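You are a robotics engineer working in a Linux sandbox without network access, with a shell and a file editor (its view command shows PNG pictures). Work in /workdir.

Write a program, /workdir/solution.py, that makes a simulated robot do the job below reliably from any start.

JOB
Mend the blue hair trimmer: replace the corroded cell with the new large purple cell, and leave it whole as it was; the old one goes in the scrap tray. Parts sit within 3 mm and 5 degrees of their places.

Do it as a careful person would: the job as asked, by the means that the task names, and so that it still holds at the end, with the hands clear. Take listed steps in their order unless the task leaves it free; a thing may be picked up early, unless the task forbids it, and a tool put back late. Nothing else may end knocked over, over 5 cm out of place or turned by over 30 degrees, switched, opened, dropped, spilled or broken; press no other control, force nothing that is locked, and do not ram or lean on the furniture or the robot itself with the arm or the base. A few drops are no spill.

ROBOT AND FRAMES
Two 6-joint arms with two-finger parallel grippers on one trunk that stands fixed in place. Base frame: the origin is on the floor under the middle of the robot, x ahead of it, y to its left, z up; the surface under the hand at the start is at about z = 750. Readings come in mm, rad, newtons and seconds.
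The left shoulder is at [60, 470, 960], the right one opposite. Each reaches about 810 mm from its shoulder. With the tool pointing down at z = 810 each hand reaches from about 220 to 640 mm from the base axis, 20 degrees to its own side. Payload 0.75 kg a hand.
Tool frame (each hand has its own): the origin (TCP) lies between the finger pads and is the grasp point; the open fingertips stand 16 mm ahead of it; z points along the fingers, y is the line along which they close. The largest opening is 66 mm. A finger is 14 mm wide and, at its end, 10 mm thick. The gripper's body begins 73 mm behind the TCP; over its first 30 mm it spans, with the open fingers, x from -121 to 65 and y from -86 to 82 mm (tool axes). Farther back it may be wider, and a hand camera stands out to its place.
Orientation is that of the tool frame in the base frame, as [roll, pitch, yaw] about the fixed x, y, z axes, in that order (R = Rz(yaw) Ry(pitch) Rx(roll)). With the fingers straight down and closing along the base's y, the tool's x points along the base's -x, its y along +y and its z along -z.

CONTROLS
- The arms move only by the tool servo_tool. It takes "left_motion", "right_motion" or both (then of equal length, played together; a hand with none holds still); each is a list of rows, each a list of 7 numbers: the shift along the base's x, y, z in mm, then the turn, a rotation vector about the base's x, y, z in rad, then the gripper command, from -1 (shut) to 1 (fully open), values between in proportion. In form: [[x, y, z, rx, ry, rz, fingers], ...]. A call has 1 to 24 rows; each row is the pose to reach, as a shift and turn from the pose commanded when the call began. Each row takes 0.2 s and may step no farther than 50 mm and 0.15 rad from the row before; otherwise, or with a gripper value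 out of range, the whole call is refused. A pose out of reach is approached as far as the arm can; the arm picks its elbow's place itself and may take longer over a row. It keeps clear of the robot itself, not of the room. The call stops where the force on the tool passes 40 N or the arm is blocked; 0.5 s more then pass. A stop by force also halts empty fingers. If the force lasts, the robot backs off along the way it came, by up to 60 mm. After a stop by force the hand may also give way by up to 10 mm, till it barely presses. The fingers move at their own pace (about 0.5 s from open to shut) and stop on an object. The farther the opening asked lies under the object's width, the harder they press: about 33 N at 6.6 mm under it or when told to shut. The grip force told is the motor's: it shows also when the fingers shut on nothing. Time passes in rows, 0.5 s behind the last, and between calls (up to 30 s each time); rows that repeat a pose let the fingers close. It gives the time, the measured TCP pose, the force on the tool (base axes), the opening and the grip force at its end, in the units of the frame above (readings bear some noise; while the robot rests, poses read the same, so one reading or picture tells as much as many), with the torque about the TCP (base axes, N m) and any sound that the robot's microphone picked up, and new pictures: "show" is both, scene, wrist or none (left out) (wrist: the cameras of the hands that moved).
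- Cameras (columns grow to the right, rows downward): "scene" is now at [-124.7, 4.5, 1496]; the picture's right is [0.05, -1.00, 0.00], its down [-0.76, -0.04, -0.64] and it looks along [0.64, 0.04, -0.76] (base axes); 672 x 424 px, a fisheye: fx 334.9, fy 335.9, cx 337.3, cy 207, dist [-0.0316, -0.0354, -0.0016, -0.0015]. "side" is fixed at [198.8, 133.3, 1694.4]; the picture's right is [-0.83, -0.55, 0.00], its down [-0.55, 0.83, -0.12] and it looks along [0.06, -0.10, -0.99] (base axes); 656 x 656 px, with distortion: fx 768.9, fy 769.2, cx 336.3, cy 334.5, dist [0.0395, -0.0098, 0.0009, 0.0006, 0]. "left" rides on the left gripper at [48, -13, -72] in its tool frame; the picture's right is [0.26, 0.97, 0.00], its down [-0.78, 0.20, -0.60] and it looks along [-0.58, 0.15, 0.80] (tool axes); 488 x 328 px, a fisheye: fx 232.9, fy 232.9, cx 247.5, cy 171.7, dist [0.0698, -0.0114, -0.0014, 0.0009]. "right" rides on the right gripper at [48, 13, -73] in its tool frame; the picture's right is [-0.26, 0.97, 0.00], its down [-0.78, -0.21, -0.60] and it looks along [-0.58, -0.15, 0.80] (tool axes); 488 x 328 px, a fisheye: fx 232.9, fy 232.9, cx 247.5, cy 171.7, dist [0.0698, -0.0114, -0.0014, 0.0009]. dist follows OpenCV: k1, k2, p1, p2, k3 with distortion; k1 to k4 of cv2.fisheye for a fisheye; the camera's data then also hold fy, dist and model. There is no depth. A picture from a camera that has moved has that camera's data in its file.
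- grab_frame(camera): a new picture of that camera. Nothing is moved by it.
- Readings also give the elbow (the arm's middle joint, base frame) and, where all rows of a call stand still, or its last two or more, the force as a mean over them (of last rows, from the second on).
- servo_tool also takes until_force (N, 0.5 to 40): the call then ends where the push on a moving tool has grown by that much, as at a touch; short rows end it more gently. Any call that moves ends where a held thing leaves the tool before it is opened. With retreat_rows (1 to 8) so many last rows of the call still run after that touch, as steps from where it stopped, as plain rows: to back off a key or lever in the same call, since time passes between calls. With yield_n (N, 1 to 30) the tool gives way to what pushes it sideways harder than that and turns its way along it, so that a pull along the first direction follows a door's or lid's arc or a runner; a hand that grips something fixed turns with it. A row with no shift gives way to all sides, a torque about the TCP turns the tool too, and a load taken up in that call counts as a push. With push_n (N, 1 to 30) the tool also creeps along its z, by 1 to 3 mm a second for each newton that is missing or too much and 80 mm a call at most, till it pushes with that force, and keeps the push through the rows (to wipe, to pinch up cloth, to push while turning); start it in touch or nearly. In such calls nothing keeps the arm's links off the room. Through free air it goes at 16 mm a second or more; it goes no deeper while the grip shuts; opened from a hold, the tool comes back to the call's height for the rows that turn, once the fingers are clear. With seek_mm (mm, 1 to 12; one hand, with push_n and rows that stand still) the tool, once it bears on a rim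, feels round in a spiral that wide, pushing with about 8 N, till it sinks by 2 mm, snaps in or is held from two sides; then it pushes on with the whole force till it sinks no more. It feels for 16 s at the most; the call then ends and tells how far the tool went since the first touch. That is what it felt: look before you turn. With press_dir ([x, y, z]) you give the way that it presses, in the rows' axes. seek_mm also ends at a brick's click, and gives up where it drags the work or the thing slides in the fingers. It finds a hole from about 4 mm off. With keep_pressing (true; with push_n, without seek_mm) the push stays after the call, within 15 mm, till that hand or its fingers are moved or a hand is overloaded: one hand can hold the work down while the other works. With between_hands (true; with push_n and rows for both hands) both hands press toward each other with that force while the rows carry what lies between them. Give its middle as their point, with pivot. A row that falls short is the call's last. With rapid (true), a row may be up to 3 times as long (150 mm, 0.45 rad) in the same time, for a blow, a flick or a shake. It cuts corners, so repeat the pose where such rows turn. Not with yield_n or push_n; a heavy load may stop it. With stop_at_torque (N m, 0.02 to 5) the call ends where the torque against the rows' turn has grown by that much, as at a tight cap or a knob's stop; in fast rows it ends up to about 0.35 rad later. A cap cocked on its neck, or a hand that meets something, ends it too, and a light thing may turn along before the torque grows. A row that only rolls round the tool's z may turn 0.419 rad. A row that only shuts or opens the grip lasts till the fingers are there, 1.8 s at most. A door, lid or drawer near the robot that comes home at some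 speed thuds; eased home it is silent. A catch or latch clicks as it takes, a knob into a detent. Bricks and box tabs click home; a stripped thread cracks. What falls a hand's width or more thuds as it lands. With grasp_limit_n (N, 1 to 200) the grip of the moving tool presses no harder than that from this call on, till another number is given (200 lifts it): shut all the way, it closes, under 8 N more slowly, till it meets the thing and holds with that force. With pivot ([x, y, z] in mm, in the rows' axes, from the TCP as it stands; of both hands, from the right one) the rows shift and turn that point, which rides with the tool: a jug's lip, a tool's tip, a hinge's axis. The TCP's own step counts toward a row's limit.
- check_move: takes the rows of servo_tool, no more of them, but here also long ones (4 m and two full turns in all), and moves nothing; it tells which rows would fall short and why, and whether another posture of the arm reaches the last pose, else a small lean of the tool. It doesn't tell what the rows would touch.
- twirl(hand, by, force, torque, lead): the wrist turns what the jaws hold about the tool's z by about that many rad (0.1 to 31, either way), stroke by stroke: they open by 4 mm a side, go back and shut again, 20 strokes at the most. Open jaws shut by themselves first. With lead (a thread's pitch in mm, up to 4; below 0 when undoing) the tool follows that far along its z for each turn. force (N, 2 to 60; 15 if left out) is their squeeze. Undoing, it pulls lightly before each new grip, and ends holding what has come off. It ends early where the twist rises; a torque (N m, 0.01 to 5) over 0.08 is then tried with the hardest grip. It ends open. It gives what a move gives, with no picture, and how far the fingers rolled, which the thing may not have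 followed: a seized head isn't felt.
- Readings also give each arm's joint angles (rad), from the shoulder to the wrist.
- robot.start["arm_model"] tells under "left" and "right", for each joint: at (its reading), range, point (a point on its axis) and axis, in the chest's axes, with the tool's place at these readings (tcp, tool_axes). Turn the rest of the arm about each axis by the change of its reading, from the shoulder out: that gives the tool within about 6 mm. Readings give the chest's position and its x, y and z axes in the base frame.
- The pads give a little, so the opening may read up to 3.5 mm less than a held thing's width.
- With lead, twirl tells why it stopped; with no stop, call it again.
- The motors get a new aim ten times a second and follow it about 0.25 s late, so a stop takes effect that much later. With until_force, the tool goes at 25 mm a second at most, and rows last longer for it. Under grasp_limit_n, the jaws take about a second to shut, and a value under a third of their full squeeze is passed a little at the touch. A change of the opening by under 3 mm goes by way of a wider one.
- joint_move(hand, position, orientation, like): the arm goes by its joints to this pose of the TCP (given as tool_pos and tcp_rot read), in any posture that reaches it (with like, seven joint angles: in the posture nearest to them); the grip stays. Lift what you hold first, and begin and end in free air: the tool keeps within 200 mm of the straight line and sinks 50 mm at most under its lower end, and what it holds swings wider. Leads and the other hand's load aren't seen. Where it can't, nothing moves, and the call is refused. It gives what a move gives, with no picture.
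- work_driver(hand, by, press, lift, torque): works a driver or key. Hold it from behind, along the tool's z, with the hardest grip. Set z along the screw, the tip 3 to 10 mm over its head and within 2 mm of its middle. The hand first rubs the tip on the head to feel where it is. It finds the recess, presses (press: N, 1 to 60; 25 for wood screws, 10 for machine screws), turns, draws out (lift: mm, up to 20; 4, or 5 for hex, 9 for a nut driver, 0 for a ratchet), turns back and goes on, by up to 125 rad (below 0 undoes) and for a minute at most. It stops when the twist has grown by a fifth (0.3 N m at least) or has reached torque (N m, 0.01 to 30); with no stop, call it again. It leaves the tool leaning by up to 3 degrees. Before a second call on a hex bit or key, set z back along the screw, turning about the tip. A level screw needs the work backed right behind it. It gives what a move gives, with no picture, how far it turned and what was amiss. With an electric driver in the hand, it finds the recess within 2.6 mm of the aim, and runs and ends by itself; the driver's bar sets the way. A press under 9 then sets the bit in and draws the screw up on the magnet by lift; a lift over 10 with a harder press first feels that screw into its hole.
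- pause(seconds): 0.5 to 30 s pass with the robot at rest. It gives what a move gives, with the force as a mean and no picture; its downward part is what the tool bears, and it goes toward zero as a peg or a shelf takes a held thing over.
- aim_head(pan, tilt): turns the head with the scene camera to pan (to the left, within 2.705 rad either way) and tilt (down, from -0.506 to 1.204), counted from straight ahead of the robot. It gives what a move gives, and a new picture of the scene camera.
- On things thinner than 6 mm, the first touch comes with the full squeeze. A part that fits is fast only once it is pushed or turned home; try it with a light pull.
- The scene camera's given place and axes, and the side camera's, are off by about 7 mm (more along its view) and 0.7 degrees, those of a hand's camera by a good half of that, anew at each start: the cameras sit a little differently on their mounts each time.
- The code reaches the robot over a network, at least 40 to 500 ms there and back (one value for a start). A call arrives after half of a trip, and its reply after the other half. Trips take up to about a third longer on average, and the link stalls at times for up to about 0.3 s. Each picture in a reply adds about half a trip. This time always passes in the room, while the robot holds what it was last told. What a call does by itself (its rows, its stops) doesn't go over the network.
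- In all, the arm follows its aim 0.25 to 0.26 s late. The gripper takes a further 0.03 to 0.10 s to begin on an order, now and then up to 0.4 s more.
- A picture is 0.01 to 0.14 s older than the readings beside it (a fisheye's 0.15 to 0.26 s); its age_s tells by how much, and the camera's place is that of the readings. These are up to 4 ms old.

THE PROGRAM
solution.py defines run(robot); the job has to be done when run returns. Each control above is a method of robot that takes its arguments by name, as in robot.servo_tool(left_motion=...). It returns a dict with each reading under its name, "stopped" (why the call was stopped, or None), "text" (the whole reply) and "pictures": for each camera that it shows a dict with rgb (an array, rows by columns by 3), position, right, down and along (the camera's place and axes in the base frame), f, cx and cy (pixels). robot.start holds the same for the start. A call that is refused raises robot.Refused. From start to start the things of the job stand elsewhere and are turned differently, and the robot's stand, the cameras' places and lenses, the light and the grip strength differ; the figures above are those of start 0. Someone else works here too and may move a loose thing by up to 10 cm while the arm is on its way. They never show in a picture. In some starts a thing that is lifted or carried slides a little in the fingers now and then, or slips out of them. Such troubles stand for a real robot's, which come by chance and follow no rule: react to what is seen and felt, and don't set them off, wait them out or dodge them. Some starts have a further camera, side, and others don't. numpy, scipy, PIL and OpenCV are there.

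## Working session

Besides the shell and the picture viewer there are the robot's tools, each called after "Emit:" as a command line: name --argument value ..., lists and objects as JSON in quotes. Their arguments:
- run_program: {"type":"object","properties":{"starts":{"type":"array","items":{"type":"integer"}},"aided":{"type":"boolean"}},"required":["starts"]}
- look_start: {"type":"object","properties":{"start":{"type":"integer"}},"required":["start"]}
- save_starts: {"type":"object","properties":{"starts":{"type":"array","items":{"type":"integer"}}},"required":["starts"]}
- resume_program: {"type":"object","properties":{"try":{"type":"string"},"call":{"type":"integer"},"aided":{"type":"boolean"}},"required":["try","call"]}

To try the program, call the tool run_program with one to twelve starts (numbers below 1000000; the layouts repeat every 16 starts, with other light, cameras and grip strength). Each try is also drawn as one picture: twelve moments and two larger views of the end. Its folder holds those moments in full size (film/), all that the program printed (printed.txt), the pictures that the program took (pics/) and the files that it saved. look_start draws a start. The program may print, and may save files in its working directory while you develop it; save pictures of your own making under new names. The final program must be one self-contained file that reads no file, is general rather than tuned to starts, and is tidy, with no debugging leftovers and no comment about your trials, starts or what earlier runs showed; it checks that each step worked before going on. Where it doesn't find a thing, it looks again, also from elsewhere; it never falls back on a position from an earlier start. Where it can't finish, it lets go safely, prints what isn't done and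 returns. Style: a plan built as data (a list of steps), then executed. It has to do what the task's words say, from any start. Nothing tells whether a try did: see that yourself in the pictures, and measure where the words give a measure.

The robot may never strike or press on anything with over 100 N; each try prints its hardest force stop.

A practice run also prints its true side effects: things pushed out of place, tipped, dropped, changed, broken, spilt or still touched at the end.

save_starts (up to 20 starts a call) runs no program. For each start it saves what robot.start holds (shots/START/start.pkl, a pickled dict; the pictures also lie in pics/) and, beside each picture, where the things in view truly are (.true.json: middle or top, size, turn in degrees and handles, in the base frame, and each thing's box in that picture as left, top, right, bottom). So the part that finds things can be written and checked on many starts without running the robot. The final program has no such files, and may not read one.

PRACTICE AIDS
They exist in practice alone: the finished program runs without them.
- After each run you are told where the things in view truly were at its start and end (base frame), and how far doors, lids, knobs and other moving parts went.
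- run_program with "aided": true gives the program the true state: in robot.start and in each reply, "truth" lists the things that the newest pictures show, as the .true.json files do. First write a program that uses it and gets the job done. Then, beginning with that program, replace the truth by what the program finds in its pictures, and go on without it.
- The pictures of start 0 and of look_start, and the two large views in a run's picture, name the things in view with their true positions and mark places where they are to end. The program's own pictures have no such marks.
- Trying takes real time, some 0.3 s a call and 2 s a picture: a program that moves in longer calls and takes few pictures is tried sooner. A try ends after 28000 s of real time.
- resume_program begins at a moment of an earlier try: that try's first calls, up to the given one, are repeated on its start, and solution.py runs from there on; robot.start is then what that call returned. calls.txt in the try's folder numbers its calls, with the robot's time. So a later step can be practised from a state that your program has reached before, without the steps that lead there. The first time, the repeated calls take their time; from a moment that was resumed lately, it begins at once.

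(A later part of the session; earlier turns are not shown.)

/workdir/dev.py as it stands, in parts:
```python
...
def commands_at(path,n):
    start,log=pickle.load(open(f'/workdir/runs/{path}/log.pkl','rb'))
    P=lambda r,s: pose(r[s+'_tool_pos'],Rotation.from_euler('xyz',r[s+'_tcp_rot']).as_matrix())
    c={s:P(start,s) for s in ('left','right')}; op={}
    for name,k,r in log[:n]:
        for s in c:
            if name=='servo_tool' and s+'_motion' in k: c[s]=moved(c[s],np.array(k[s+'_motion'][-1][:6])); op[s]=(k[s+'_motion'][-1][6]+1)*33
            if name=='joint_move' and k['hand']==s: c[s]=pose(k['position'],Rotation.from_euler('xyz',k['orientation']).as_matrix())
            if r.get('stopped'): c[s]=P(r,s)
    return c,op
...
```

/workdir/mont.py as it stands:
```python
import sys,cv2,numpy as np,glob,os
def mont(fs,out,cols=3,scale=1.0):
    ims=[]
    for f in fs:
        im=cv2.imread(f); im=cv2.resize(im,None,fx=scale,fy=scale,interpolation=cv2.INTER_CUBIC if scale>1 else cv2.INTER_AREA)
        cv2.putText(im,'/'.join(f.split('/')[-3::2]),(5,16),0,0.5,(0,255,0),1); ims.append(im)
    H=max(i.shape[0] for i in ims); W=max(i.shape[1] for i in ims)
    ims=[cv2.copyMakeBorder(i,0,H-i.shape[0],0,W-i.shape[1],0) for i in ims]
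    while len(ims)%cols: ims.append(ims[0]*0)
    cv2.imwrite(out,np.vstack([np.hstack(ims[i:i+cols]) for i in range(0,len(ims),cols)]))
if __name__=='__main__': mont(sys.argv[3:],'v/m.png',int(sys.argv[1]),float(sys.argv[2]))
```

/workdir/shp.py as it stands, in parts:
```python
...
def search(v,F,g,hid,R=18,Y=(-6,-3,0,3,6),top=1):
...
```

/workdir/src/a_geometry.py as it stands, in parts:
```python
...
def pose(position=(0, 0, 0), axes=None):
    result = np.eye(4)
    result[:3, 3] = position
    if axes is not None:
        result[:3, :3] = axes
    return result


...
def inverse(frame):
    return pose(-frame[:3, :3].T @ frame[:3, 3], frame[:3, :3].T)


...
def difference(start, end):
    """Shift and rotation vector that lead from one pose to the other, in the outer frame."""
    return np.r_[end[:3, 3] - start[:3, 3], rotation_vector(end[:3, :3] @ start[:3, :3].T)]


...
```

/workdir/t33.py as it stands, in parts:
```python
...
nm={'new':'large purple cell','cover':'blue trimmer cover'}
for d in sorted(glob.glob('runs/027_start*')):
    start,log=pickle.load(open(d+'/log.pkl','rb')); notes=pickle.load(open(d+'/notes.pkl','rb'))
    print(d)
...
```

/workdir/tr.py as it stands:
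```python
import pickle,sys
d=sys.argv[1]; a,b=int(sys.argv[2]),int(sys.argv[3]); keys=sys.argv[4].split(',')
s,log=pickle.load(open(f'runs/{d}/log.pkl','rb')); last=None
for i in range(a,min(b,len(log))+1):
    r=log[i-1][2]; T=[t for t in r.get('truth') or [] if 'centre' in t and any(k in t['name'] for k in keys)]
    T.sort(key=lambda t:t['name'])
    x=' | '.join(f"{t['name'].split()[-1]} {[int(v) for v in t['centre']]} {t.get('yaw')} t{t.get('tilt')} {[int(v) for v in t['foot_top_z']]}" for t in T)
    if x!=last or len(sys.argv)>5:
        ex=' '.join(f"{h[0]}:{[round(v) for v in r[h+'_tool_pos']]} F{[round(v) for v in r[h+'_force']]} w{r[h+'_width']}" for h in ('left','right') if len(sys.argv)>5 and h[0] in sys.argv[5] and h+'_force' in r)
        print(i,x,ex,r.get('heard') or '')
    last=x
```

```bash
cd /workdir && python tr.py 030_start6 60 175 shell; grep -n "" runs/030_start6/out.txt | sed -n 22,38p | cut -c1-170; python mont.py 2 0.6 runs/030_start6/ov/{101,103,107,125}_loaded.jpg
```

```text
60 shell [324, 109, 764] -94.0 t0 [750, 778]  
71 shell [324, 109, 764] -94.0 t0 [750, 779]  
73 shell [322, 108, 764] -94.0 t0 [750, 778]  
74 shell [321, 107, 764] -94.0 t0 [750, 778]  pop
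112 shell [323, 107, 764] -95.0 t0 [750, 778]  
148 shell [319, 106, 764] -96.0 t0 [750, 778]  
149 shell [321, 105, 764] -97.0 t0 [750, 779]  
150 shell [321, 106, 764] -97.0 t0 [750, 778]  
151 shell [323, 105, 764] -98.0 t0 [750, 778]  
171 shell [319, 105, 764] -97.0 t0 [750, 779]  
172 shell [319, 105, 764] -97.0 t0 [750, 778]  
22:[54] gripped l t=93.3 e=[-0.4 -1.2  0.8] [-0.2 -0.1  0.1] F=[1.2 1.7 4.3] w=41.7 m=0.18
23:[56] see r closed 1.00/130 at [326.3 123.8 761.4] -94.8 d=[-21.1   7.1  11.4] [ 0.5  3.5 -0.5] err=[0. 0. 0.] [0. 0. 0.]
24:[58] see r closed 0.97/183 at [324.9 121.9 758.8] -94.5 d=[ 2.2 -1.3 -2.5] [-0.2  0.5  0.3] err=[0. 0. 0.] [0. 0. 0.]
25:[65] see r closed 0.93/176 at [326.3 119.1 760.9] -94.6 d=[1.9 1.4 0.5] [ 0.4  0.5 -0.5] err=[0.9 2.  1.1] [-2.6  0.9  0.5]
26:[69] at grasp r t=119.3 e=[-0.1  0.1  1.3] [-0.2 -0.3  0.1] F=[-0.4  0.2 -1.5] w=66.1 m=0.21
27:[70] gripped r t=121.1 e=[-0.9  0.8  1.9] [-0.1  0.  -0. ] F=[ 0.4 -0.2  1. ] w=45.4 m=0.21
28:[72] pull 5 r t=124.4 e=[0.  0.  0.1] [-0.1  0.  -0.1] F=[-9.3  4.1 -2.3] w=45.4 m=0.21
29:[73] pull 10 r t=126.1 e=[ 0.7 -1.5  0. ] [-0.2 -0.4 -0.2] F=[-10.1   3.8  -2.3] w=45.5 m=0.21
30:[74] !! t=127.8 ['heard: pop']
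31:[74] pull 16 r t=127.8 e=[ 1.  -0.6 11.3] [-0.1 -0.8  0. ] F=[-4.   2.  -2.9] w=45.5 m=0.23
32:[75] pull 24 r t=129.4 e=[ 1.6 -1.7 17.7] [-0.1 -0.7  0.4] F=[-7.3  3.4 -2.8] w=45.5 m=0.24
33:[76] pull 45.0 r t=131.3 e=[ 1.4  0.3 40.8] [-0.  -0.6  0.2] F=[-4.1  2.5 -2.3] w=45.5 m=0.28
34:[84] held r cover 0.89/153 d=[ 1.2  0.1 -1.8] [ 0.6  1.2 -0.2] w=45.4
35:[84] plan r cost 3.1 grasp [-15.9   0.2  32. ] axis [-4.6 -0.1 -8.9] roll 0.0 goal [ 426.5 -240.3  740.3] -93
36:[86] held r cover 0.96/166 d=[-0.2 -0.1 -0.4] [-0.1  0.  -0.1] w=45.5
37:[87] lower 14 r t=156.0 e=[ 0.6 -1.6 11.5] [-0.3 -0.2  0. ] F=[ 0.1 -0.8  1.6] w=45.5 m=0.41
38:[88] lower 7 r t=157.4 e=[-0.2  1.3  7.5] [ 0.2 -0.  -0.1] F=[ 1.5 -3.2  2.1] w=45.5 m=0.40
```

View /workdir/v/m.png

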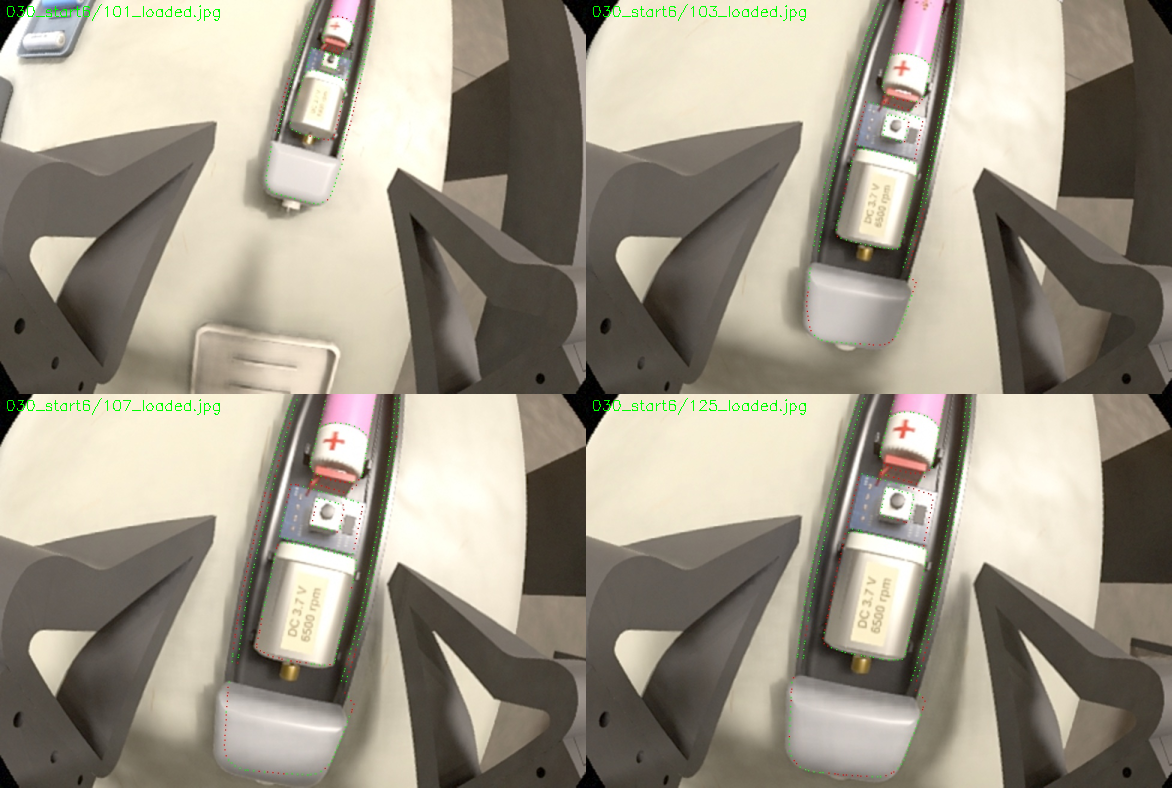

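```bash
cd /workdir && cat > t35.py <<'EOF'
from dev import *
import glob,re
P=lambda r,s: pose(r[s+'_tool_pos'],Rotation.from_euler('xyz',r[s+'_tcp_rot']).as_matrix())
for d in sorted(glob.glob('runs/027_start*')+glob.glob('runs/030_start*')):
    start,log=pickle.load(open(d+'/log.pkl','rb')); notes=pickle.load(open(d+'/notes.pkl','rb'))
    L=open(d+'/out.txt').read().split('\n')
    for i,l in enumerate(L):
        if ' gripped r ' in l and 'w=4' in l and any('pull 5' in x for x in L[i+1:i+4]):
            n=int(l[1:l.index(']')]); out=''
            for hand,tgt in (('right',COVER_PULL),('left',NOSE_HOLD)):
                nt=[x for x in notes if x['n']<=n and x['hand']==hand][-1]
                tool=inverse(nt['seen'])@inverse(nt['mount'])   # tool in trimmer
                tool=tool@inverse(P(log[nt['n']-1][2],hand))@P(log[n-1][2],hand)
                e=difference(tgt.frame,tool); out+=f" {hand[0]} {e[:3]} {np.degrees(e[3:])} w{log[n-1][2][hand+'_width']}"
            pulls=[x for x in L[i+1:i+8] if ' pull ' in x or 'pop' in x]
            seq=' '.join('POP' if 'pop' in x else re.search(r'e=\[(.*?)\]',x).group(1).split()[2] for x in pulls)
            tl=[t.get('tilt') for t in log[n-1][2]['truth'] if 'shell' in t['name']]
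            print(d[5:],out,tl,seq)
EOF
python t35.py
```

```text
Traceback (most recent call last):
  File "/workdir/t35.py", line 13, in <module>
    tool=tool@inverse(P(log[nt['n']-1][2],hand))@P(log[n-1][2],hand)
                      ~^^^^^^^^^^^^^^^^^^^^^^^^
  File "/workdir/t35.py", line 3, in <lambda>
    P=lambda r,s: pose(r[s+'_tool_pos'],Rotation.from_euler('xyz',r[s+'_tcp_rot']).as_matrix())
                       ~^^^^^^^^^^^^^^^
KeyError: 'right_tool_pos'
```

```bash
cd /workdir && sed -i "s/log\[nt\['n'\]-1\]\[2\],hand/log[nt['n']-2][2],hand/" t35.py && python t35.py
```

```text
027_start0  r [ 1.1 -0.4 -1.2] [-0.  -0.4 -0. ] w45.1 l [-0.2 -2.2  2.1] [ 0.8 -0.1 -0.7] w41.3 [1] POP 0.2 1.4 10.6 39.4
027_start11  r [-1.1 -0.2  1.6] [0.1 0.3 0.2] w44.6 l [ 0.7  0.7 -0.6] [ 1.1  0.4 -0.6] w41.5 [0] POP 0.2 4.8 10.1 39.7
027_start13  r [-0.2  0.8 -0.1] [ 0.3 -0.3 -0.2] w44.9 l [-1.   2.8 -1. ] [0.3 0.2 0.1] w41.8 [0] -0.1 POP 10.7 16.5 45.
027_start2  r [-1.4  0.6  0.1] [ 0.1 -0.4  0. ] w45.1 l [-0.8  1.4  3.2] [ 1.9  0.7 -0.3] w41.9 [1] 0. 0.8 1.5 POP 41.5
027_start3  r [ 1.  -0.2  0. ] [-0.  -0.2 -0.2] w44.9 l [ 1.8 -0.9  1.2] [ 0.6  0.5 -0.9] w41.9 [0] 0.2 POP 9.4 13.8 45.2
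027_start4  r [-2.2 -0.   2.4] [ 0.1 -0.5 -0.1] w45.4 l [-0.4 -0.1  2.6] [-0.3  0.3 -0.1] w41.6 [1] POP 2.7 8.2 13.5 43.1
030_start1  r [ 1.   0.2 -0.8] [-0.3 -0.5  0.1] w45.1 l [-0.4  3.4  6.4] [ 0.7  1.4 -0.2] w41.2 [2] POP -0.4 0.1 0.9 2.5 4.3
030_start1  r [ 0.3  1.1 -0.1] [-0.7 -0.8  0.3] w44.9 l [-1.1  4.5  7.8] [ 1.6  2.4 -0. ] w41.2 [2] 0.7 4.2 12.1 20.3 41.7
030_start10  r [-0.3 -0.6 -0.1] [ 1.  -0.2 -0.1] w45.4 l [-1.5  0.9 -0.2] [ 0.8 -0.1  1.7] w41.5 [0] 0.2 POP 1.7 13.4 23.7 43.4
030_start12  r [-0.9  0.2  1.9] [-1.3 -0.4  0.3] w44.9 l [ 2.2  1.4 -0.4] [ 0.5  0.9 -0.7] w41.2 [0] 0.2 0.6 POP 15.2 20.9 40.9
030_start13  r [ 0.2 -0.4  0.3] [ 0.6 -0.3  0.1] w45.0 l [ 1.1 -1.4  0.2] [ 0.1  0.2 -0.4] w41.3 [0] 0.1 0.8 POP 13.1 22.2 41.7
030_start14  r [0.1 0.9 0.3] [-0.3 -0.8  0.1] w45.1 l [0.9 4.  6.8] [ 0.7  1.2 -0.7] w41.9 [2] POP 1.3 6.1 15. 21.5 42.1
030_start15  r [-0.3  0.4  0.1] [ 0.4 -0.  -0.2] w45.1 l [-1.1 -3.1 -2.9] [ 0.6 -0.5 -0.2] w41.1 [0] 0.1 0.6 0.9 1.8 3.8
030_start15  r [-1.1 -0.7  2.1] [ 0.3  0.3 -0.2] w45.3 l [1.1 0.9 1.9] [ 1.3 -0.1  0.3] w41.7 [0] 0. 0.2 POP 13. 18.6 39.6
030_start5  r [-0.8  0.6  1.2] [0.5 0.1 0. ] w45.2 l [-0.3 -0.5  1.9] [ 0.5  0.3 -0.2] w42.0 [1] POP 0.6 9.1 13.8 20.4 41.6
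030_start6  r [-1.6  0.7  1.5] [-0.3 -0.2  0.2] w45.4 l [1.  1.7 1.6] [2.5 0.5 0.1] w41.7 [0] 0.1 0. POP 11.3 17.7 40.8
030_start7  r [-1.2 -0.1  2.5] [ 0.1  0.2 -0. ] w45.1 l [-0.5  1.9  0.3] [-0.2  1.1  0.2] w41.4 [0] POP 1.4 4.8 11.3 21.5 41.3
030_start8  r [-0.1  0.1 -2.3] [-0.3 -0.5  0.1] w44.9 l [-0.7  1.3  3.1] [-1.5 -0.3 -0.4] w41.5 [1] 0.2 0.7 1.6 3. POP 5.8
030_start8  r [ 2.4 -0.1 -3.5] [ 0.2 -0.2 -0.1] w45.3 l [ 0.5  1.1 -0.6] [ 0.2 -0.9  0.1] w41.9 [0] 0.3 0.4 1.2 2. 42.9
030_start9  r [ 1.4  0.2 -0.6] [-0.  -0.2 -0.1] w45.3 l [1.7 0.9 0. ] [ 0.6  0.6 -0.4] w41.4 [0] 0.3 0.5 1.3 POP 22.2 44.7
```

```bash
cd /workdir && grep -h -B2 "gripped l" runs/030_start{1,14}/out.txt | cut -c1-170 | head -40; python tr.py 030_start14 15 24 shell l
```

```text
[17] see l closed 0.83/186 at [468.2  68.4 750.4] -90.7 d=[ 0.5 -0.2  0.4] [-0.2 -0.4 -0.1] err=[-1.8  2.7  2.4] [-1.6  2.6  2.6]
[21] at grasp l t=32.5 e=[-0.4 -0.2 -0.8] [-0.  -0.1  0.3] F=[-3.9 -5.4 -3.7] w=65.9 m=0.33
[22] gripped l t=34.1 e=[-0.1  0.3 -0.8] [ 0.1 -0.1  0.3] F=[-4.1 -6.2  0.4] w=45.0 m=0.33
--
[48] see l closed 0.80/105 at [429.7   9.1 751.8] -111.3 d=[ 0.8 -0.4  1.8] [ 0.2 -1.9  0.1] err=[-4.4  2.4  4.7] [-0.7  2.4  2.8]
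[52] at grasp l t=74.1 e=[ 1.2 -0.9 -0.2] [-0.2 -0.  -0. ] F=[-0.7 -1.8 -2.7] w=66.2 m=0.28
[53] gripped l t=75.6 e=[ 1.6 -1.7  0.7] [-0.1 -0.3  0. ] F=[-0.3 -1.2 -0.8] w=41.4 m=0.28
--
[96] see l closed 0.80/105 at [429.1   8.5 752.6] -111.6 d=[ 1.7 -0.4  2.6] [-0.5 -2.7  0.1] err=[-0.3  2.7  5.5] [0.3 1.9 3.3]
[100] at grasp l t=153.4 e=[ 1.7 -0.6 -0.1] [-0.1 -0.2  0.1] F=[-0.6 -0.4 -1.9] w=65.5 m=0.28
[101] gripped l t=154.9 e=[ 1.6 -2.4  1.4] [-0.5 -0.2  0.3] F=[-1.2 -3.6 -0.8] w=41.2 m=0.28
--
[155] see l loaded 0.69/359 at [429.7  11.8 751.9] -112.9 d=[0.3 0.3 1.9] [-1.   0.3 -0.2] err=[-0.4  0.3  4.8] [-0.2  2.5  4.1]
[157] at grasp l t=258.9 e=[ 0.1 -0.4 -0.5] [-0.1 -0.2 -0.1] F=[-1.8 -4.3 -0.9] w=66.0 m=0.22
[158] gripped l t=260.5 e=[ 0.8  0.9 -1.1] [ 0.  -0.3 -0.2] F=[-1.6 -4.   0.8] w=44.9 m=0.22
--
[216] see l new 0.96/99 at [372.2  93.3 759.6] 171.9 d=[0.1 0.1 0.6] [ 0.   0.4 -0.1] err=[0.  0.8 1.6] [-0.7  2.6  3.7]
[220] at grasp l t=370.8 e=[-0.4 -0.9 -1.3] [-0.2  0.2  0.1] F=[ 0.7 -0.9  1.4] w=32.0 m=0.30
[221] gripped l t=372.4 e=[-0.8 -0.4 -2.3] [-0.1  0.2  0. ] F=[ 3.5 -2.7  6.2] w=16.3 m=0.30
--
[323] see l closed 0.93/210 at [428.1  17.1 750.2] -114.8 d=[0.3 0.3 0.2] [-0.8  0.4 -0.3] err=[-1.5 -1.3  1.1] [-0.   3.2  4.5]
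[327] at grasp l t=538.4 e=[ 0.2  0.4 -1.1] [ 0.  -0.   0.2] F=[-0.2 -0.6 -2.8] w=66.0 m=0.20
[328] gripped l t=540.0 e=[-0.3 -0.2  0.2] [-0.1  0.1  0.2] F=[-1.3 -4.4 -0.4] w=44.9 m=0.21
--
[17] see l closed 0.83/113 at [424.3   4.  752. ] -102.9 d=[1.1 0.2 2. ] [ 0.4 -2.1  0.8] err=[-3.  -1.1  1.7] [1.4 1.1 2.4]
[21] at grasp l t=31.3 e=[ 0.3 -0.6  1.5] [-0.1  0.1 -0.1] F=[-0.1 -0.  -2.2] w=65.6 m=0.37
[22] gripped l t=32.7 e=[-0.1 -1.   1.9] [-0.2  0.1 -0.2] F=[ 0.6 -1.4  0.6] w=41.9 m=0.37
--
[78] see l loaded 0.70/356 at [423.9   5.8 751.4] -104.1 d=[-0.2 -0.4  1.4] [-1.1  1.  -0.2] err=[-2.9 -2.5  0.3] [1.3 1.8 3.4]
[82] at grasp l t=130.8 e=[ 0.6 -0.2  0.3] [-0.4 -0.  -0.2] F=[0.1 0.7 0.8] w=66.2 m=0.30
[83] gripped l t=132.3 e=[ 0.6 -0.2  0.2] [-0.2 -0.1 -0.1] F=[2.3 5.5 3. ] w=45.0 m=0.30
15 shell [427, 4, 764] -103.0 t0 [750, 778] l:[445, 81, 792] F[4, -4, -1] w65.6 
16 shell [427, 4, 764] -103.0 t0 [750, 778] l:[444, 83, 769] F[0, 0, 3] w65.6 
17 shell [427, 4, 764] -103.0 t0 [750, 778]  
18 shell [427, 4, 764] -103.0 t0 [750, 778] l:[445, 81, 769] F[5, -4, -3] w65.6 
19 shell [427, 4, 764] -103.0 t0 [750, 778] l:[445, 82, 770] F[6, -4, -3] w65.6 
20 shell [427, 4, 764] -103.0 t0 [750, 778] l:[445, 83, 770] F[3, -2, -3] w65.6 
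21 shell [427, 4, 764] -103.0 t0 [750, 778] l:[446, 82, 772] F[0, 0, -2] w65.6 
22 shell [427, 4, 764] -103.0 t0 [750, 779] l:[446, 82, 772] F[2, 0, 1] w41.9 
23 shell [428, 4, 765] -104.0 t1 [750, 780] l:[447, 81, 773] F[1, -1, 1] w41.9 
24 shell [428, 4, 765] -104.0 t1 [750, 781]  
```

```bash
cd /workdir && awk '/pull 45.0 r t=2/{f=1} f' runs/030_start8/out.txt | awk '/STEP scrap_old_cell/{f=1} /STEP put_cover_on/{f=0} !f' | grep -v "lower 1[24]\|lower 7" | cut -c1-165 | head -95
```

```text
[131] pull 45.0 r t=231.8 e=[ 0.4  1.1 42.9] [ 0.  -0.3  0.1] F=[-2.7  0.5 -3.2] w=45.1 m=0.30
[139] held r cover 0.97/175 d=[-2.4  0.3  3.6] [ 0.6 -0.1  0.2] w=45.1
[139] plan r cost 3.1 grasp [-11.6  -0.   26.9] axis [-4.8 -0.1 -8.8] roll 0.0 goal [ 419.6 -340.8  740.3] -110
[140] !! t=250.1 ['stopped in row 11 (right hand): the held thing left the tool; the commanded pose is now the measured one']
Trouble: stopped in row 11 (right hand): the held thing left the tool; the commanded pose is now the measured one
[148] see r cover 0.64/76 at [427.8 -82.7 757.8] -125.0 d=[-59.   -1.4  11.5] [ -0.    6.3 -14.9] err=[ 1.4 -4.8 -5.5] [-0.5  1.3 -1.4]
[148] plan r cost 3.1 grasp [ 4.4  0.  31. ] axis [ 2.5 -0.  -9.7] roll 0.0 goal [ 419.6 -340.8  740.3] -110
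[151] see r cover 0.73/82 at [424.4 -78.  735.8] -122.7 d=[  0.4  -5.2 -22.2] [ 7.4 -9.   2.8] err=[ 1.4 -4.8 -5.5] [-0.5  1.3 -1.4]
[153] see r cover 0.67/112 at [426.8 -86.9 761.1] -123.5 d=[4.6 2.4 6.8] [ 4.  -0.3  0.2] err=[  3.9 -13.1  13.4] [ 1.   0.3 -2. ]
[160] see r cover 0.66/129 at [434.3 -70.1 753.1] -124.0 d=[-14.   -1.1  -0.2] [-3.6 -2.5 -0.4] err=[ 5.7 -8.3  6.5] [ 0.2  1.2 -2.1]
Trouble: the cover lies elsewhere
[165] plan r cost 8.2 grasp [-15.7   0.   32.4] axis [  0.   0. -10.] roll 0.0 goal [ 419.6 -340.8  740.3] -110
[167] see r cover 0.65/66 at [429.3 -81.7 751.8] -122.8 d=[11.8  1.9 -1.7] [0.7 1.5 0.6] err=[ 5.  -9.1  6.6] [ 0.7  0.6 -1.6]
[169] see r cover 0.60/86 at [428.4 -84.8 755.2] -122.9 d=[3.6 1.3 1.8] [2.4 2.1 0.1] err=[ 5.3 -8.7  7.6] [ 0.7  0.6 -1.6]
[176] see r cover 0.57/99 at [423.7 -93.6 753.7] -122.7 d=[10.5  1.8  0.5] [ 5.2  1.9 -0. ] err=[ 5.9 -7.   5. ] [-1.1  1.2 -1.5]
[180] at grasp r t=339.9 e=[0.6 0.3 1. ] [-0.  -0.1 -0.3] F=[ 8.3 -1.6 -2.1] w=66.1 m=0.27
[181] gripped r t=342.0 e=[ 3.3  3.4 10.2] [-0.1 -0.8 -0.3] F=[-2.1  0.8 -0.2] w=17.9 m=0.29
Trouble: the fingers didn't close on the cover
STEP put_cover_on log 302 t 580.1
[302] plan r cost 3.5 grasp [-1.5  0.  29.2] axis [-4.3  0.  -9. ] roll 0.0 goal [391.7  15.1 750. ] -114
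[308] see r cover 0.84/114 at [410.1 -71.8 737.8] -136.2 d=[ -1.9 -20.5 -13.8] [ -0.5   3.  -13.3] err=[-3.2 -5.  -3.1] [-1.2  0.6 -2. ]
[309] !! t=600.2 ['right hand out of reach, approached as far as the arm can: row 4 (row 4: joint 6 at its end (1 is at the shoulder); short by 17.0 mm and 0.052 rad
Trouble: the right arm fell short
[313] plan r cost 6.9 grasp [32.3  0.  32.4] axis [  0.   0. -10.] roll 0.0 goal [391.7  15.1 750. ] -114
[315] see r cover 0.83/104 at [412.6 -77.2 753.9] -135.0 d=[ 1.4 -3.7  3.2] [ 0.6 -3.8 -0.9] err=[ 5.6 -8.4 11.2] [-3.1  1.3  0.1]
[317] see r cover 0.83/128 at [416.4 -77.4 747.6] -133.6 d=[-0.3 -0.4 -3.1] [-1.9  3.2  0.4] err=[  5.9 -14.3   6.6] [-0.5 -0.7  1. ]
[324] see r cover 0.82/140 at [410.6 -81.8 755.2] -134.3 d=[ 7.1 -1.7  4. ] [0.8 2.1 0.1] err=[  6.4 -12.9  10. ] [-2.  -0.3  0.4]
[328] at grasp r t=633.4 e=[ 4.7 -0.3  7. ] [ 0.1 -0.9 -0.2] F=[ 1.  -1.9 21.7] w=65.5 m=0.48
Trouble: the fingers don't get round the cover
[333] plan r cost 6.7 grasp [32.3  0.  32.4] axis [  0.   0. -10.] roll 0.0 goal [391.7  15.1 750. ] -114
[335] see r cover 0.87/115 at [415.1 -80.1 749.1] -134.7 d=[-3.5  1.8 -1.8] [ 1.  -4.  -0.2] err=[  8.  -12.    6.6] [-3.   1.1  0.3]
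[337] see r cover 0.83/130 at [412.4 -79.9 752.7] -134.3 d=[ 6.3 -0.8  1.6] [-0.5  3.4  0.3] err=[  6.4 -13.4   6.8] [-0.3 -0.8  0.3]
[344] see r cover 0.81/144 at [411.2 -80.3 751.3] -135.1 d=[ 4.6 -0.9  0.5] [-0.4  2.6  0.3] err=[  8.1 -11.9   6.7] [-1.2  1.  -0.5]
[348] at grasp r t=667.1 e=[ 3.3 -1.1  4.1] [-0.  -0.6  0.3] F=[-1.9 -2.2 16.6] w=65.4 m=0.45
Trouble: the fingers don't get round the cover
[353] plan r cost 7.3 grasp [32.3  0.  32.4] axis [  0.   0. -10.] roll 0.0 goal [391.7  15.1 750. ] -114
[355] see r cover 0.82/105 at [415.7 -76.6 748.8] -136.0 d=[-2.9 -0.1 -1.6] [ 0.3 -4.8 -0.1] err=[  9.  -11.2   7.1] [-1.8  2.3 -1.1]
[357] see r cover 0.83/131 at [413.4 -78.1 753.3] -135.7 d=[ 7.9 -0.1  2.4] [-1.4  4.7  0.3] err=[  7.4 -12.8   7.3] [ 0.9 -0.2 -1.1]
[364] see r cover 0.79/145 at [419.4 -74.9 745.5] -136.0 d=[-7.2  1.2 -4.8] [-0.5 -0.2 -0.1] err=[  8.9 -11.2   6.4] [-1.9  2.2 -1.1]
[368] at grasp r t=702.8 e=[3.3 1.8 6.6] [ 0.1 -0.8  0.4] F=[-2.9  0.4 36. ] w=65.4 m=0.42
Trouble: the fingers don't get round the cover
[373] plan r cost 8.3 grasp [ 8.3  0.  32.4] axis [  0.   0. -10.] roll 0.0 goal [391.7  15.1 750. ] -114
[375] see r cover 0.82/96 at [413.4 -81.2 757.7] -135.9 d=[7.7 0.5 6.8] [-0.5  0.3  0.1] err=[  7.7 -12.   11.2] [-1.9  1.9 -1.1]
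[377] see r cover 0.83/123 at [413.8 -79.3 749.9] -135.8 d=[ 0.6 -1.2 -0.7] [-0.7  1.4  0.2] err=[  8.6 -10.9   4.6] [-1.7  1.7 -1.2]
[381] see r cover 0.81/140 at [412.9 -80.1 750.1] -137.0 d=[ 1.   0.  -0.6] [-0.7  0.9  0.2] err=[  9.  -11.    5.4] [-1.7  2.7 -2.4]
[385] at grasp r t=733.0 e=[ 1.9 -3.   0.9] [ 0.2 -0.2 -0.9] F=[-1.1 -2.4 12.8] w=65.2 m=0.39
[386] gripped r t=734.7 e=[0.8 3.9 0.6] [ 0.1 -0.1  0.2] F=[ 0.3 -0.7 11.5] w=44.6 m=0.38
[388] held r cover 0.67/101 d=[ 1.3 -0.7 -0.5] [-0.8  0.4  0.5] w=44.6
[391] see r loaded 0.94/130 at [395.   19.2 760.9] -110.3 d=[-5.1  1.4 10.9] [-2.7 -1.8  4.1] err=[  9.1 -10.8   5.8] [-2.1  2.9 -2.6]
[393] see r loaded 0.74/112 at [389.8  12.2 749.6] -113.9 d=[ 3.7 -0.6 -0.4] [ 1.5 -0.8  0.5] err=[  2.3 -17.8  -3.5] [-2.   1.3 -6.4]
[395] held r cover 0.80/120 d=[-2.6  0.4 -2.3] [ 0.6 -0.6 -0.8] w=44.5
[400] lower 9 r t=759.2 e=[ 2.2 -0.6 15.5] [-0.  -0.6  0.1] F=[-9.9  1.2  6.5] w=44.5 m=0.15
[403] see r loaded 0.96/130 at [395.1  19.8 750.5] -113.7 d=[-5.2  1.3  0.5] [-2.3  0.  -0.1] err=[  3.7 -15.8  -3.2] [-1.3  1.1 -5.9]
[405] see r loaded 0.80/152 at [391.5  16.4 749.8] -112.1 d=[-0.6 -0.5 -0.2] [ 2.  -0.   0.6] err=[  0.8 -18.4  -3.6] [-1.6  0.8 -4.8]
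[407] held r cover 0.80/120 d=[-0.7  0.1  0.3] [ 0.1  1.  -0.1] w=44.5
[414] lower 9 r t=779.5 e=[ 3.4 -0.6 15.5] [-0.1 -0.8 -0.1] F=[-9.5  1.8  8.6] w=44.2 m=0.11
[417] see r loaded 0.79/151 at [393.9  18.3 749.7] -112.8 d=[-3.3  1.  -0.3] [ 2.   0.  -0.1] err=[  1.1 -18.9  -3.4] [-1.5  0.9 -5.1]
[419] held r cover 0.80/122 d=[-4.6  0.   0.8] [0.  1.5 0. ] w=44.2
[426] lower 9 r t=799.4 e=[ 1.4  1.6 15.3] [-0.  -0.6  0.2] F=[-10.6   1.3   7.2] w=44.2 m=0.05
Trouble: the cover doesn't go down into its seat
[428] plan r cost 3.1 grasp [13.5  0.3 34.5] axis [  0.4   0.  -10. ] roll 0.0 goal [ 491.1 -344.5  740.3] -113
[430] held r cover 0.81/124 d=[-1.5 -0.   0.6] [ 0.   1.6 -0.1] w=44.2
[433] lower 3 r t=813.5 e=[ 0.2 -2.2  4.5] [-0.3 -0.1 -0.2] F=[-2.   1.5  2. ] w=44.2 m=0.59
[434] lower -1 r t=814.7 e=[ 0.4 -0.3  0.1] [-0.2 -0.4  0.4] F=[ 0.2 -0.4  3. ] w=44.2 m=0.58
[435] lower -5 r t=816.0 e=[ 1.8 -1.6 -0.6] [-0.4 -0.3  0.1] F=[-4.4  4.5  7.6] w=44.2 m=0.58
[440] see r cover 0.84/102 at [ 494.6 -344.1  740.9] -112.7 d=[-1.7  3.   0.6] [ 0.2 -0.9  0.2] err=[  1.2 -18.9  -3.2] [-1.4  1.  -5.1]
[443] plan r cost 0.8 grasp [22.5  0.  29.2] axis [-4.3  0.  -9. ] roll 0.0 goal [393.4  18.3 750. ] -113
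[445] see r cover 0.82/102 at [ 500.3 -342.2  739.3] -113.5 d=[-4.7  6.  -1. ] [ 0.6 -2.5 -0.8] err=[ -0.3 -19.1  -3.9] [-1.2  1.  -5.1]
[447] see r cover 0.80/146 at [ 491.6 -345.7  734.8] -112.7 d=[ 2.4 -0.6 -5.5] [ 2.3  0.8 -0. ] err=[ -6.8 -24.1  -4.7] [ 0.4  0.9 -4.3]
[454] see r cover 0.73/152 at [ 491.7 -346.1  739.6] -112.8 d=[ 2.4 -0.2 -0.7] [ 0.1 -0.5 -0.1] err=[ -3.6 -21.5   0.3] [-0.3  2.6 -4.3]
[455] at grasp r t=853.3 e=[-0.3  0.  -0.1] [ 0.1 -0.2  0.1] F=[-1.6  1.6 -3.5] w=65.8 m=0.32
[456] gripped r t=854.9 e=[-0.3  0.   0.2] [ 0.3 -0.2  0.3] F=[-1.5  4.   0.3] w=44.3 m=0.32
[458] held r cover 0.66/116 d=[-3.5 -0.7  0.1] [ 0.6 -3.9  1.1] w=44.3
[461] see r loaded 0.69/91 at [389.9   8.2 753.6] -115.5 d=[10.6  0.7  3.6] [ 1.2  2.1 -2.7] err=[ -3.  -20.    0.5] [-0.1  2.8 -4.3]
[463] see r loaded 0.73/126 at [394.4  18.  753.2] -111.5 d=[-1.3  0.8  3.2] [-1.3 -1.1  1.8] err=[ 1.5 -9.6 -2.3] [-1.2  3.  -2.8]
[465] held r cover 0.71/122 d=[ 1.3  1.6 -0.6] [-0.6  3.  -1.2] w=44.3
[472] lower 9 r t=886.7 e=[-1.7 -0.5 12.2] [0.1 0.3 0.3] F=[ 3.1 -1.8  4.4] w=44.3 m=0.20
[473] lower 6 r t=888.0 e=[-3.   0.  11.9] [0.4 0.9 0.1] F=[ 1.9 -0.7 10.8] w=44.3 m=0.18
[474] lower 3 r t=889.6 e=[-3.3  0.1 11.9] [0.6 0.9 0. ] F=[ 0.9 -0.7 12.3] w=44.3 m=0.18
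[477] see r loaded 0.70/91 at [392.2  17.8 748.3] -112.2 d=[-0.2 -1.1 -1.7] [-0.9 -0.6  1. ] err=[  0.2 -10.2  -4. ] [-0.2  3.6 -3.9]
[479] see r loaded 0.72/124 at [393.7  16.3 750.5] -112.7 d=[0.6 0.9 0.5] [-1.3 -0.8  0.5] err=[  0.7 -10.5  -3.2] [-0.3  3.8 -4.1]
[481] held r cover 0.69/120 d=[-1.2 -0.1 -3.6] [-0.6 -2.7 -0.2] w=44.6
[488] lower 9 r t=913.5 e=[-1.5 -1.1 12.7] [ 0.1  0.6 -0.1] F=[ 3.9 -1.2  6. ] w=44.6 m=0.11
[489] lower 6 r t=914.8 e=[-4.   0.7 12.7] [0.4 0.6 0. ] F=[ 6.1 -0.8  8.1] w=44.6 m=0.12
[492] see r loaded 0.68/87 at [395.4  20.  749.5] -112.8 d=[-3.4  1.1 -0.5] [-0.7 -0.4  0.1] err=[-0.1 -9.8 -3.4] [-0.   3.7 -4.2]
[494] see r loaded 0.78/128 at [393.6  17.2 750.6] -112.2 d=[-0.1  0.6  0.6] [-1.  -0.6  0.5] err=[ -1.9 -11.8  -3.1] [-0.2  3.8 -3.7]
[496] held r cover 0.70/122 d=[-3.6 -0.4  4.1] [ 0.1 -0.9 -0. ] w=44.6
[503] lower 9 r t=942.3 e=[-2.3 -0.1 17. ] [ 0.2  0.8 -0.3] F=[ 3.4 -0.3 10.4] w=44.3 m=0.09
Trouble: the cover doesn't go down into its seat
[506] plan r cost 3.0 grasp [32.  -0.6 26.9] axis [-5.   0.  -8.6] roll 0.0 goal [ 504.  -342.6  740.3] -113
[508] held r cover 0.77/134 d=[ 2.  -0.3 -2.9] [-0.8 -2.2 -0.2] w=44.3
[511] lower 3 r t=958.4 e=[-0.3  1.6  3.6] [ 0.3 -0.1 -0.2] F=[ 1.2 -2.8  1.3] w=44.3 m=0.36
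[512] lower -1 r t=959.8 e=[0.2 2.2 0.5] [ 0.   0.2 -0.3] F=[ 1.9 -2.4  3.9] w=44.3 m=0.36
[513] lower -5 r t=961.1 e=[-0.4  2.8 -1. ] [ 0.4  0.7 -0.5] F=[ 2.1 -1.2 11.5] w=44.3 m=0.36
[518] see r cover 0.84/115 at [ 505.7 -347.2  735.7] -113.0 d=[ 3.6  3.3 -4.6] [-0.2 -5.  -0.5] err=[ -2.6 -11.6  -3.4] [ 0.1  3.8 -3.9]
```

```bash
cd /workdir && ls && wc -l src/*.py && ls runs | tail -20
```

```text
__pycache__
bak
build.py
cal.py
cams.pkl
data.py
dev.py
devsol.py
ed.py
final.py
header.txt
kin.py
lib.py
mont.py
opar.pkl
opar2.pkl
opar3.pkl
par.pkl
par2.pkl
pics
runs
seen.pkl
shots
shp.py
solution.py
src
start0
t1.py
t10.py
t11.py
t12.py
t13.py
t14.py
t15.py
t16.py
t17.py
t18.py
t19.py
t2.py
t20.py
t21.py
t22.py
t3.py
t30.py
t31.py
t32.py
t33.py
t34.py
t35.py
t4.py
t5.py
t6.py
t7.py
t8.py
t9.py
tools_list.py
tr.py
v
  163 src/a_geometry.py
   44 src/c_camera.py
  155 src/d_fit.py
  138 src/e_shapes.py
  125 src/e_top.py
   77 src/f_belief.py
  143 src/g_arm.py
  260 src/h_hand.py
   81 src/i_plan.py
  340 src/j_job.py
 1526 total
026_start13
027_start0
027_start11
027_start13
027_start2
027_start3
027_start4
028_start13
029_start13
030_start1
030_start10
030_start12
030_start13
030_start14
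030_start15
030_start5
030_start6
030_start7
030_start8
030_start9
```

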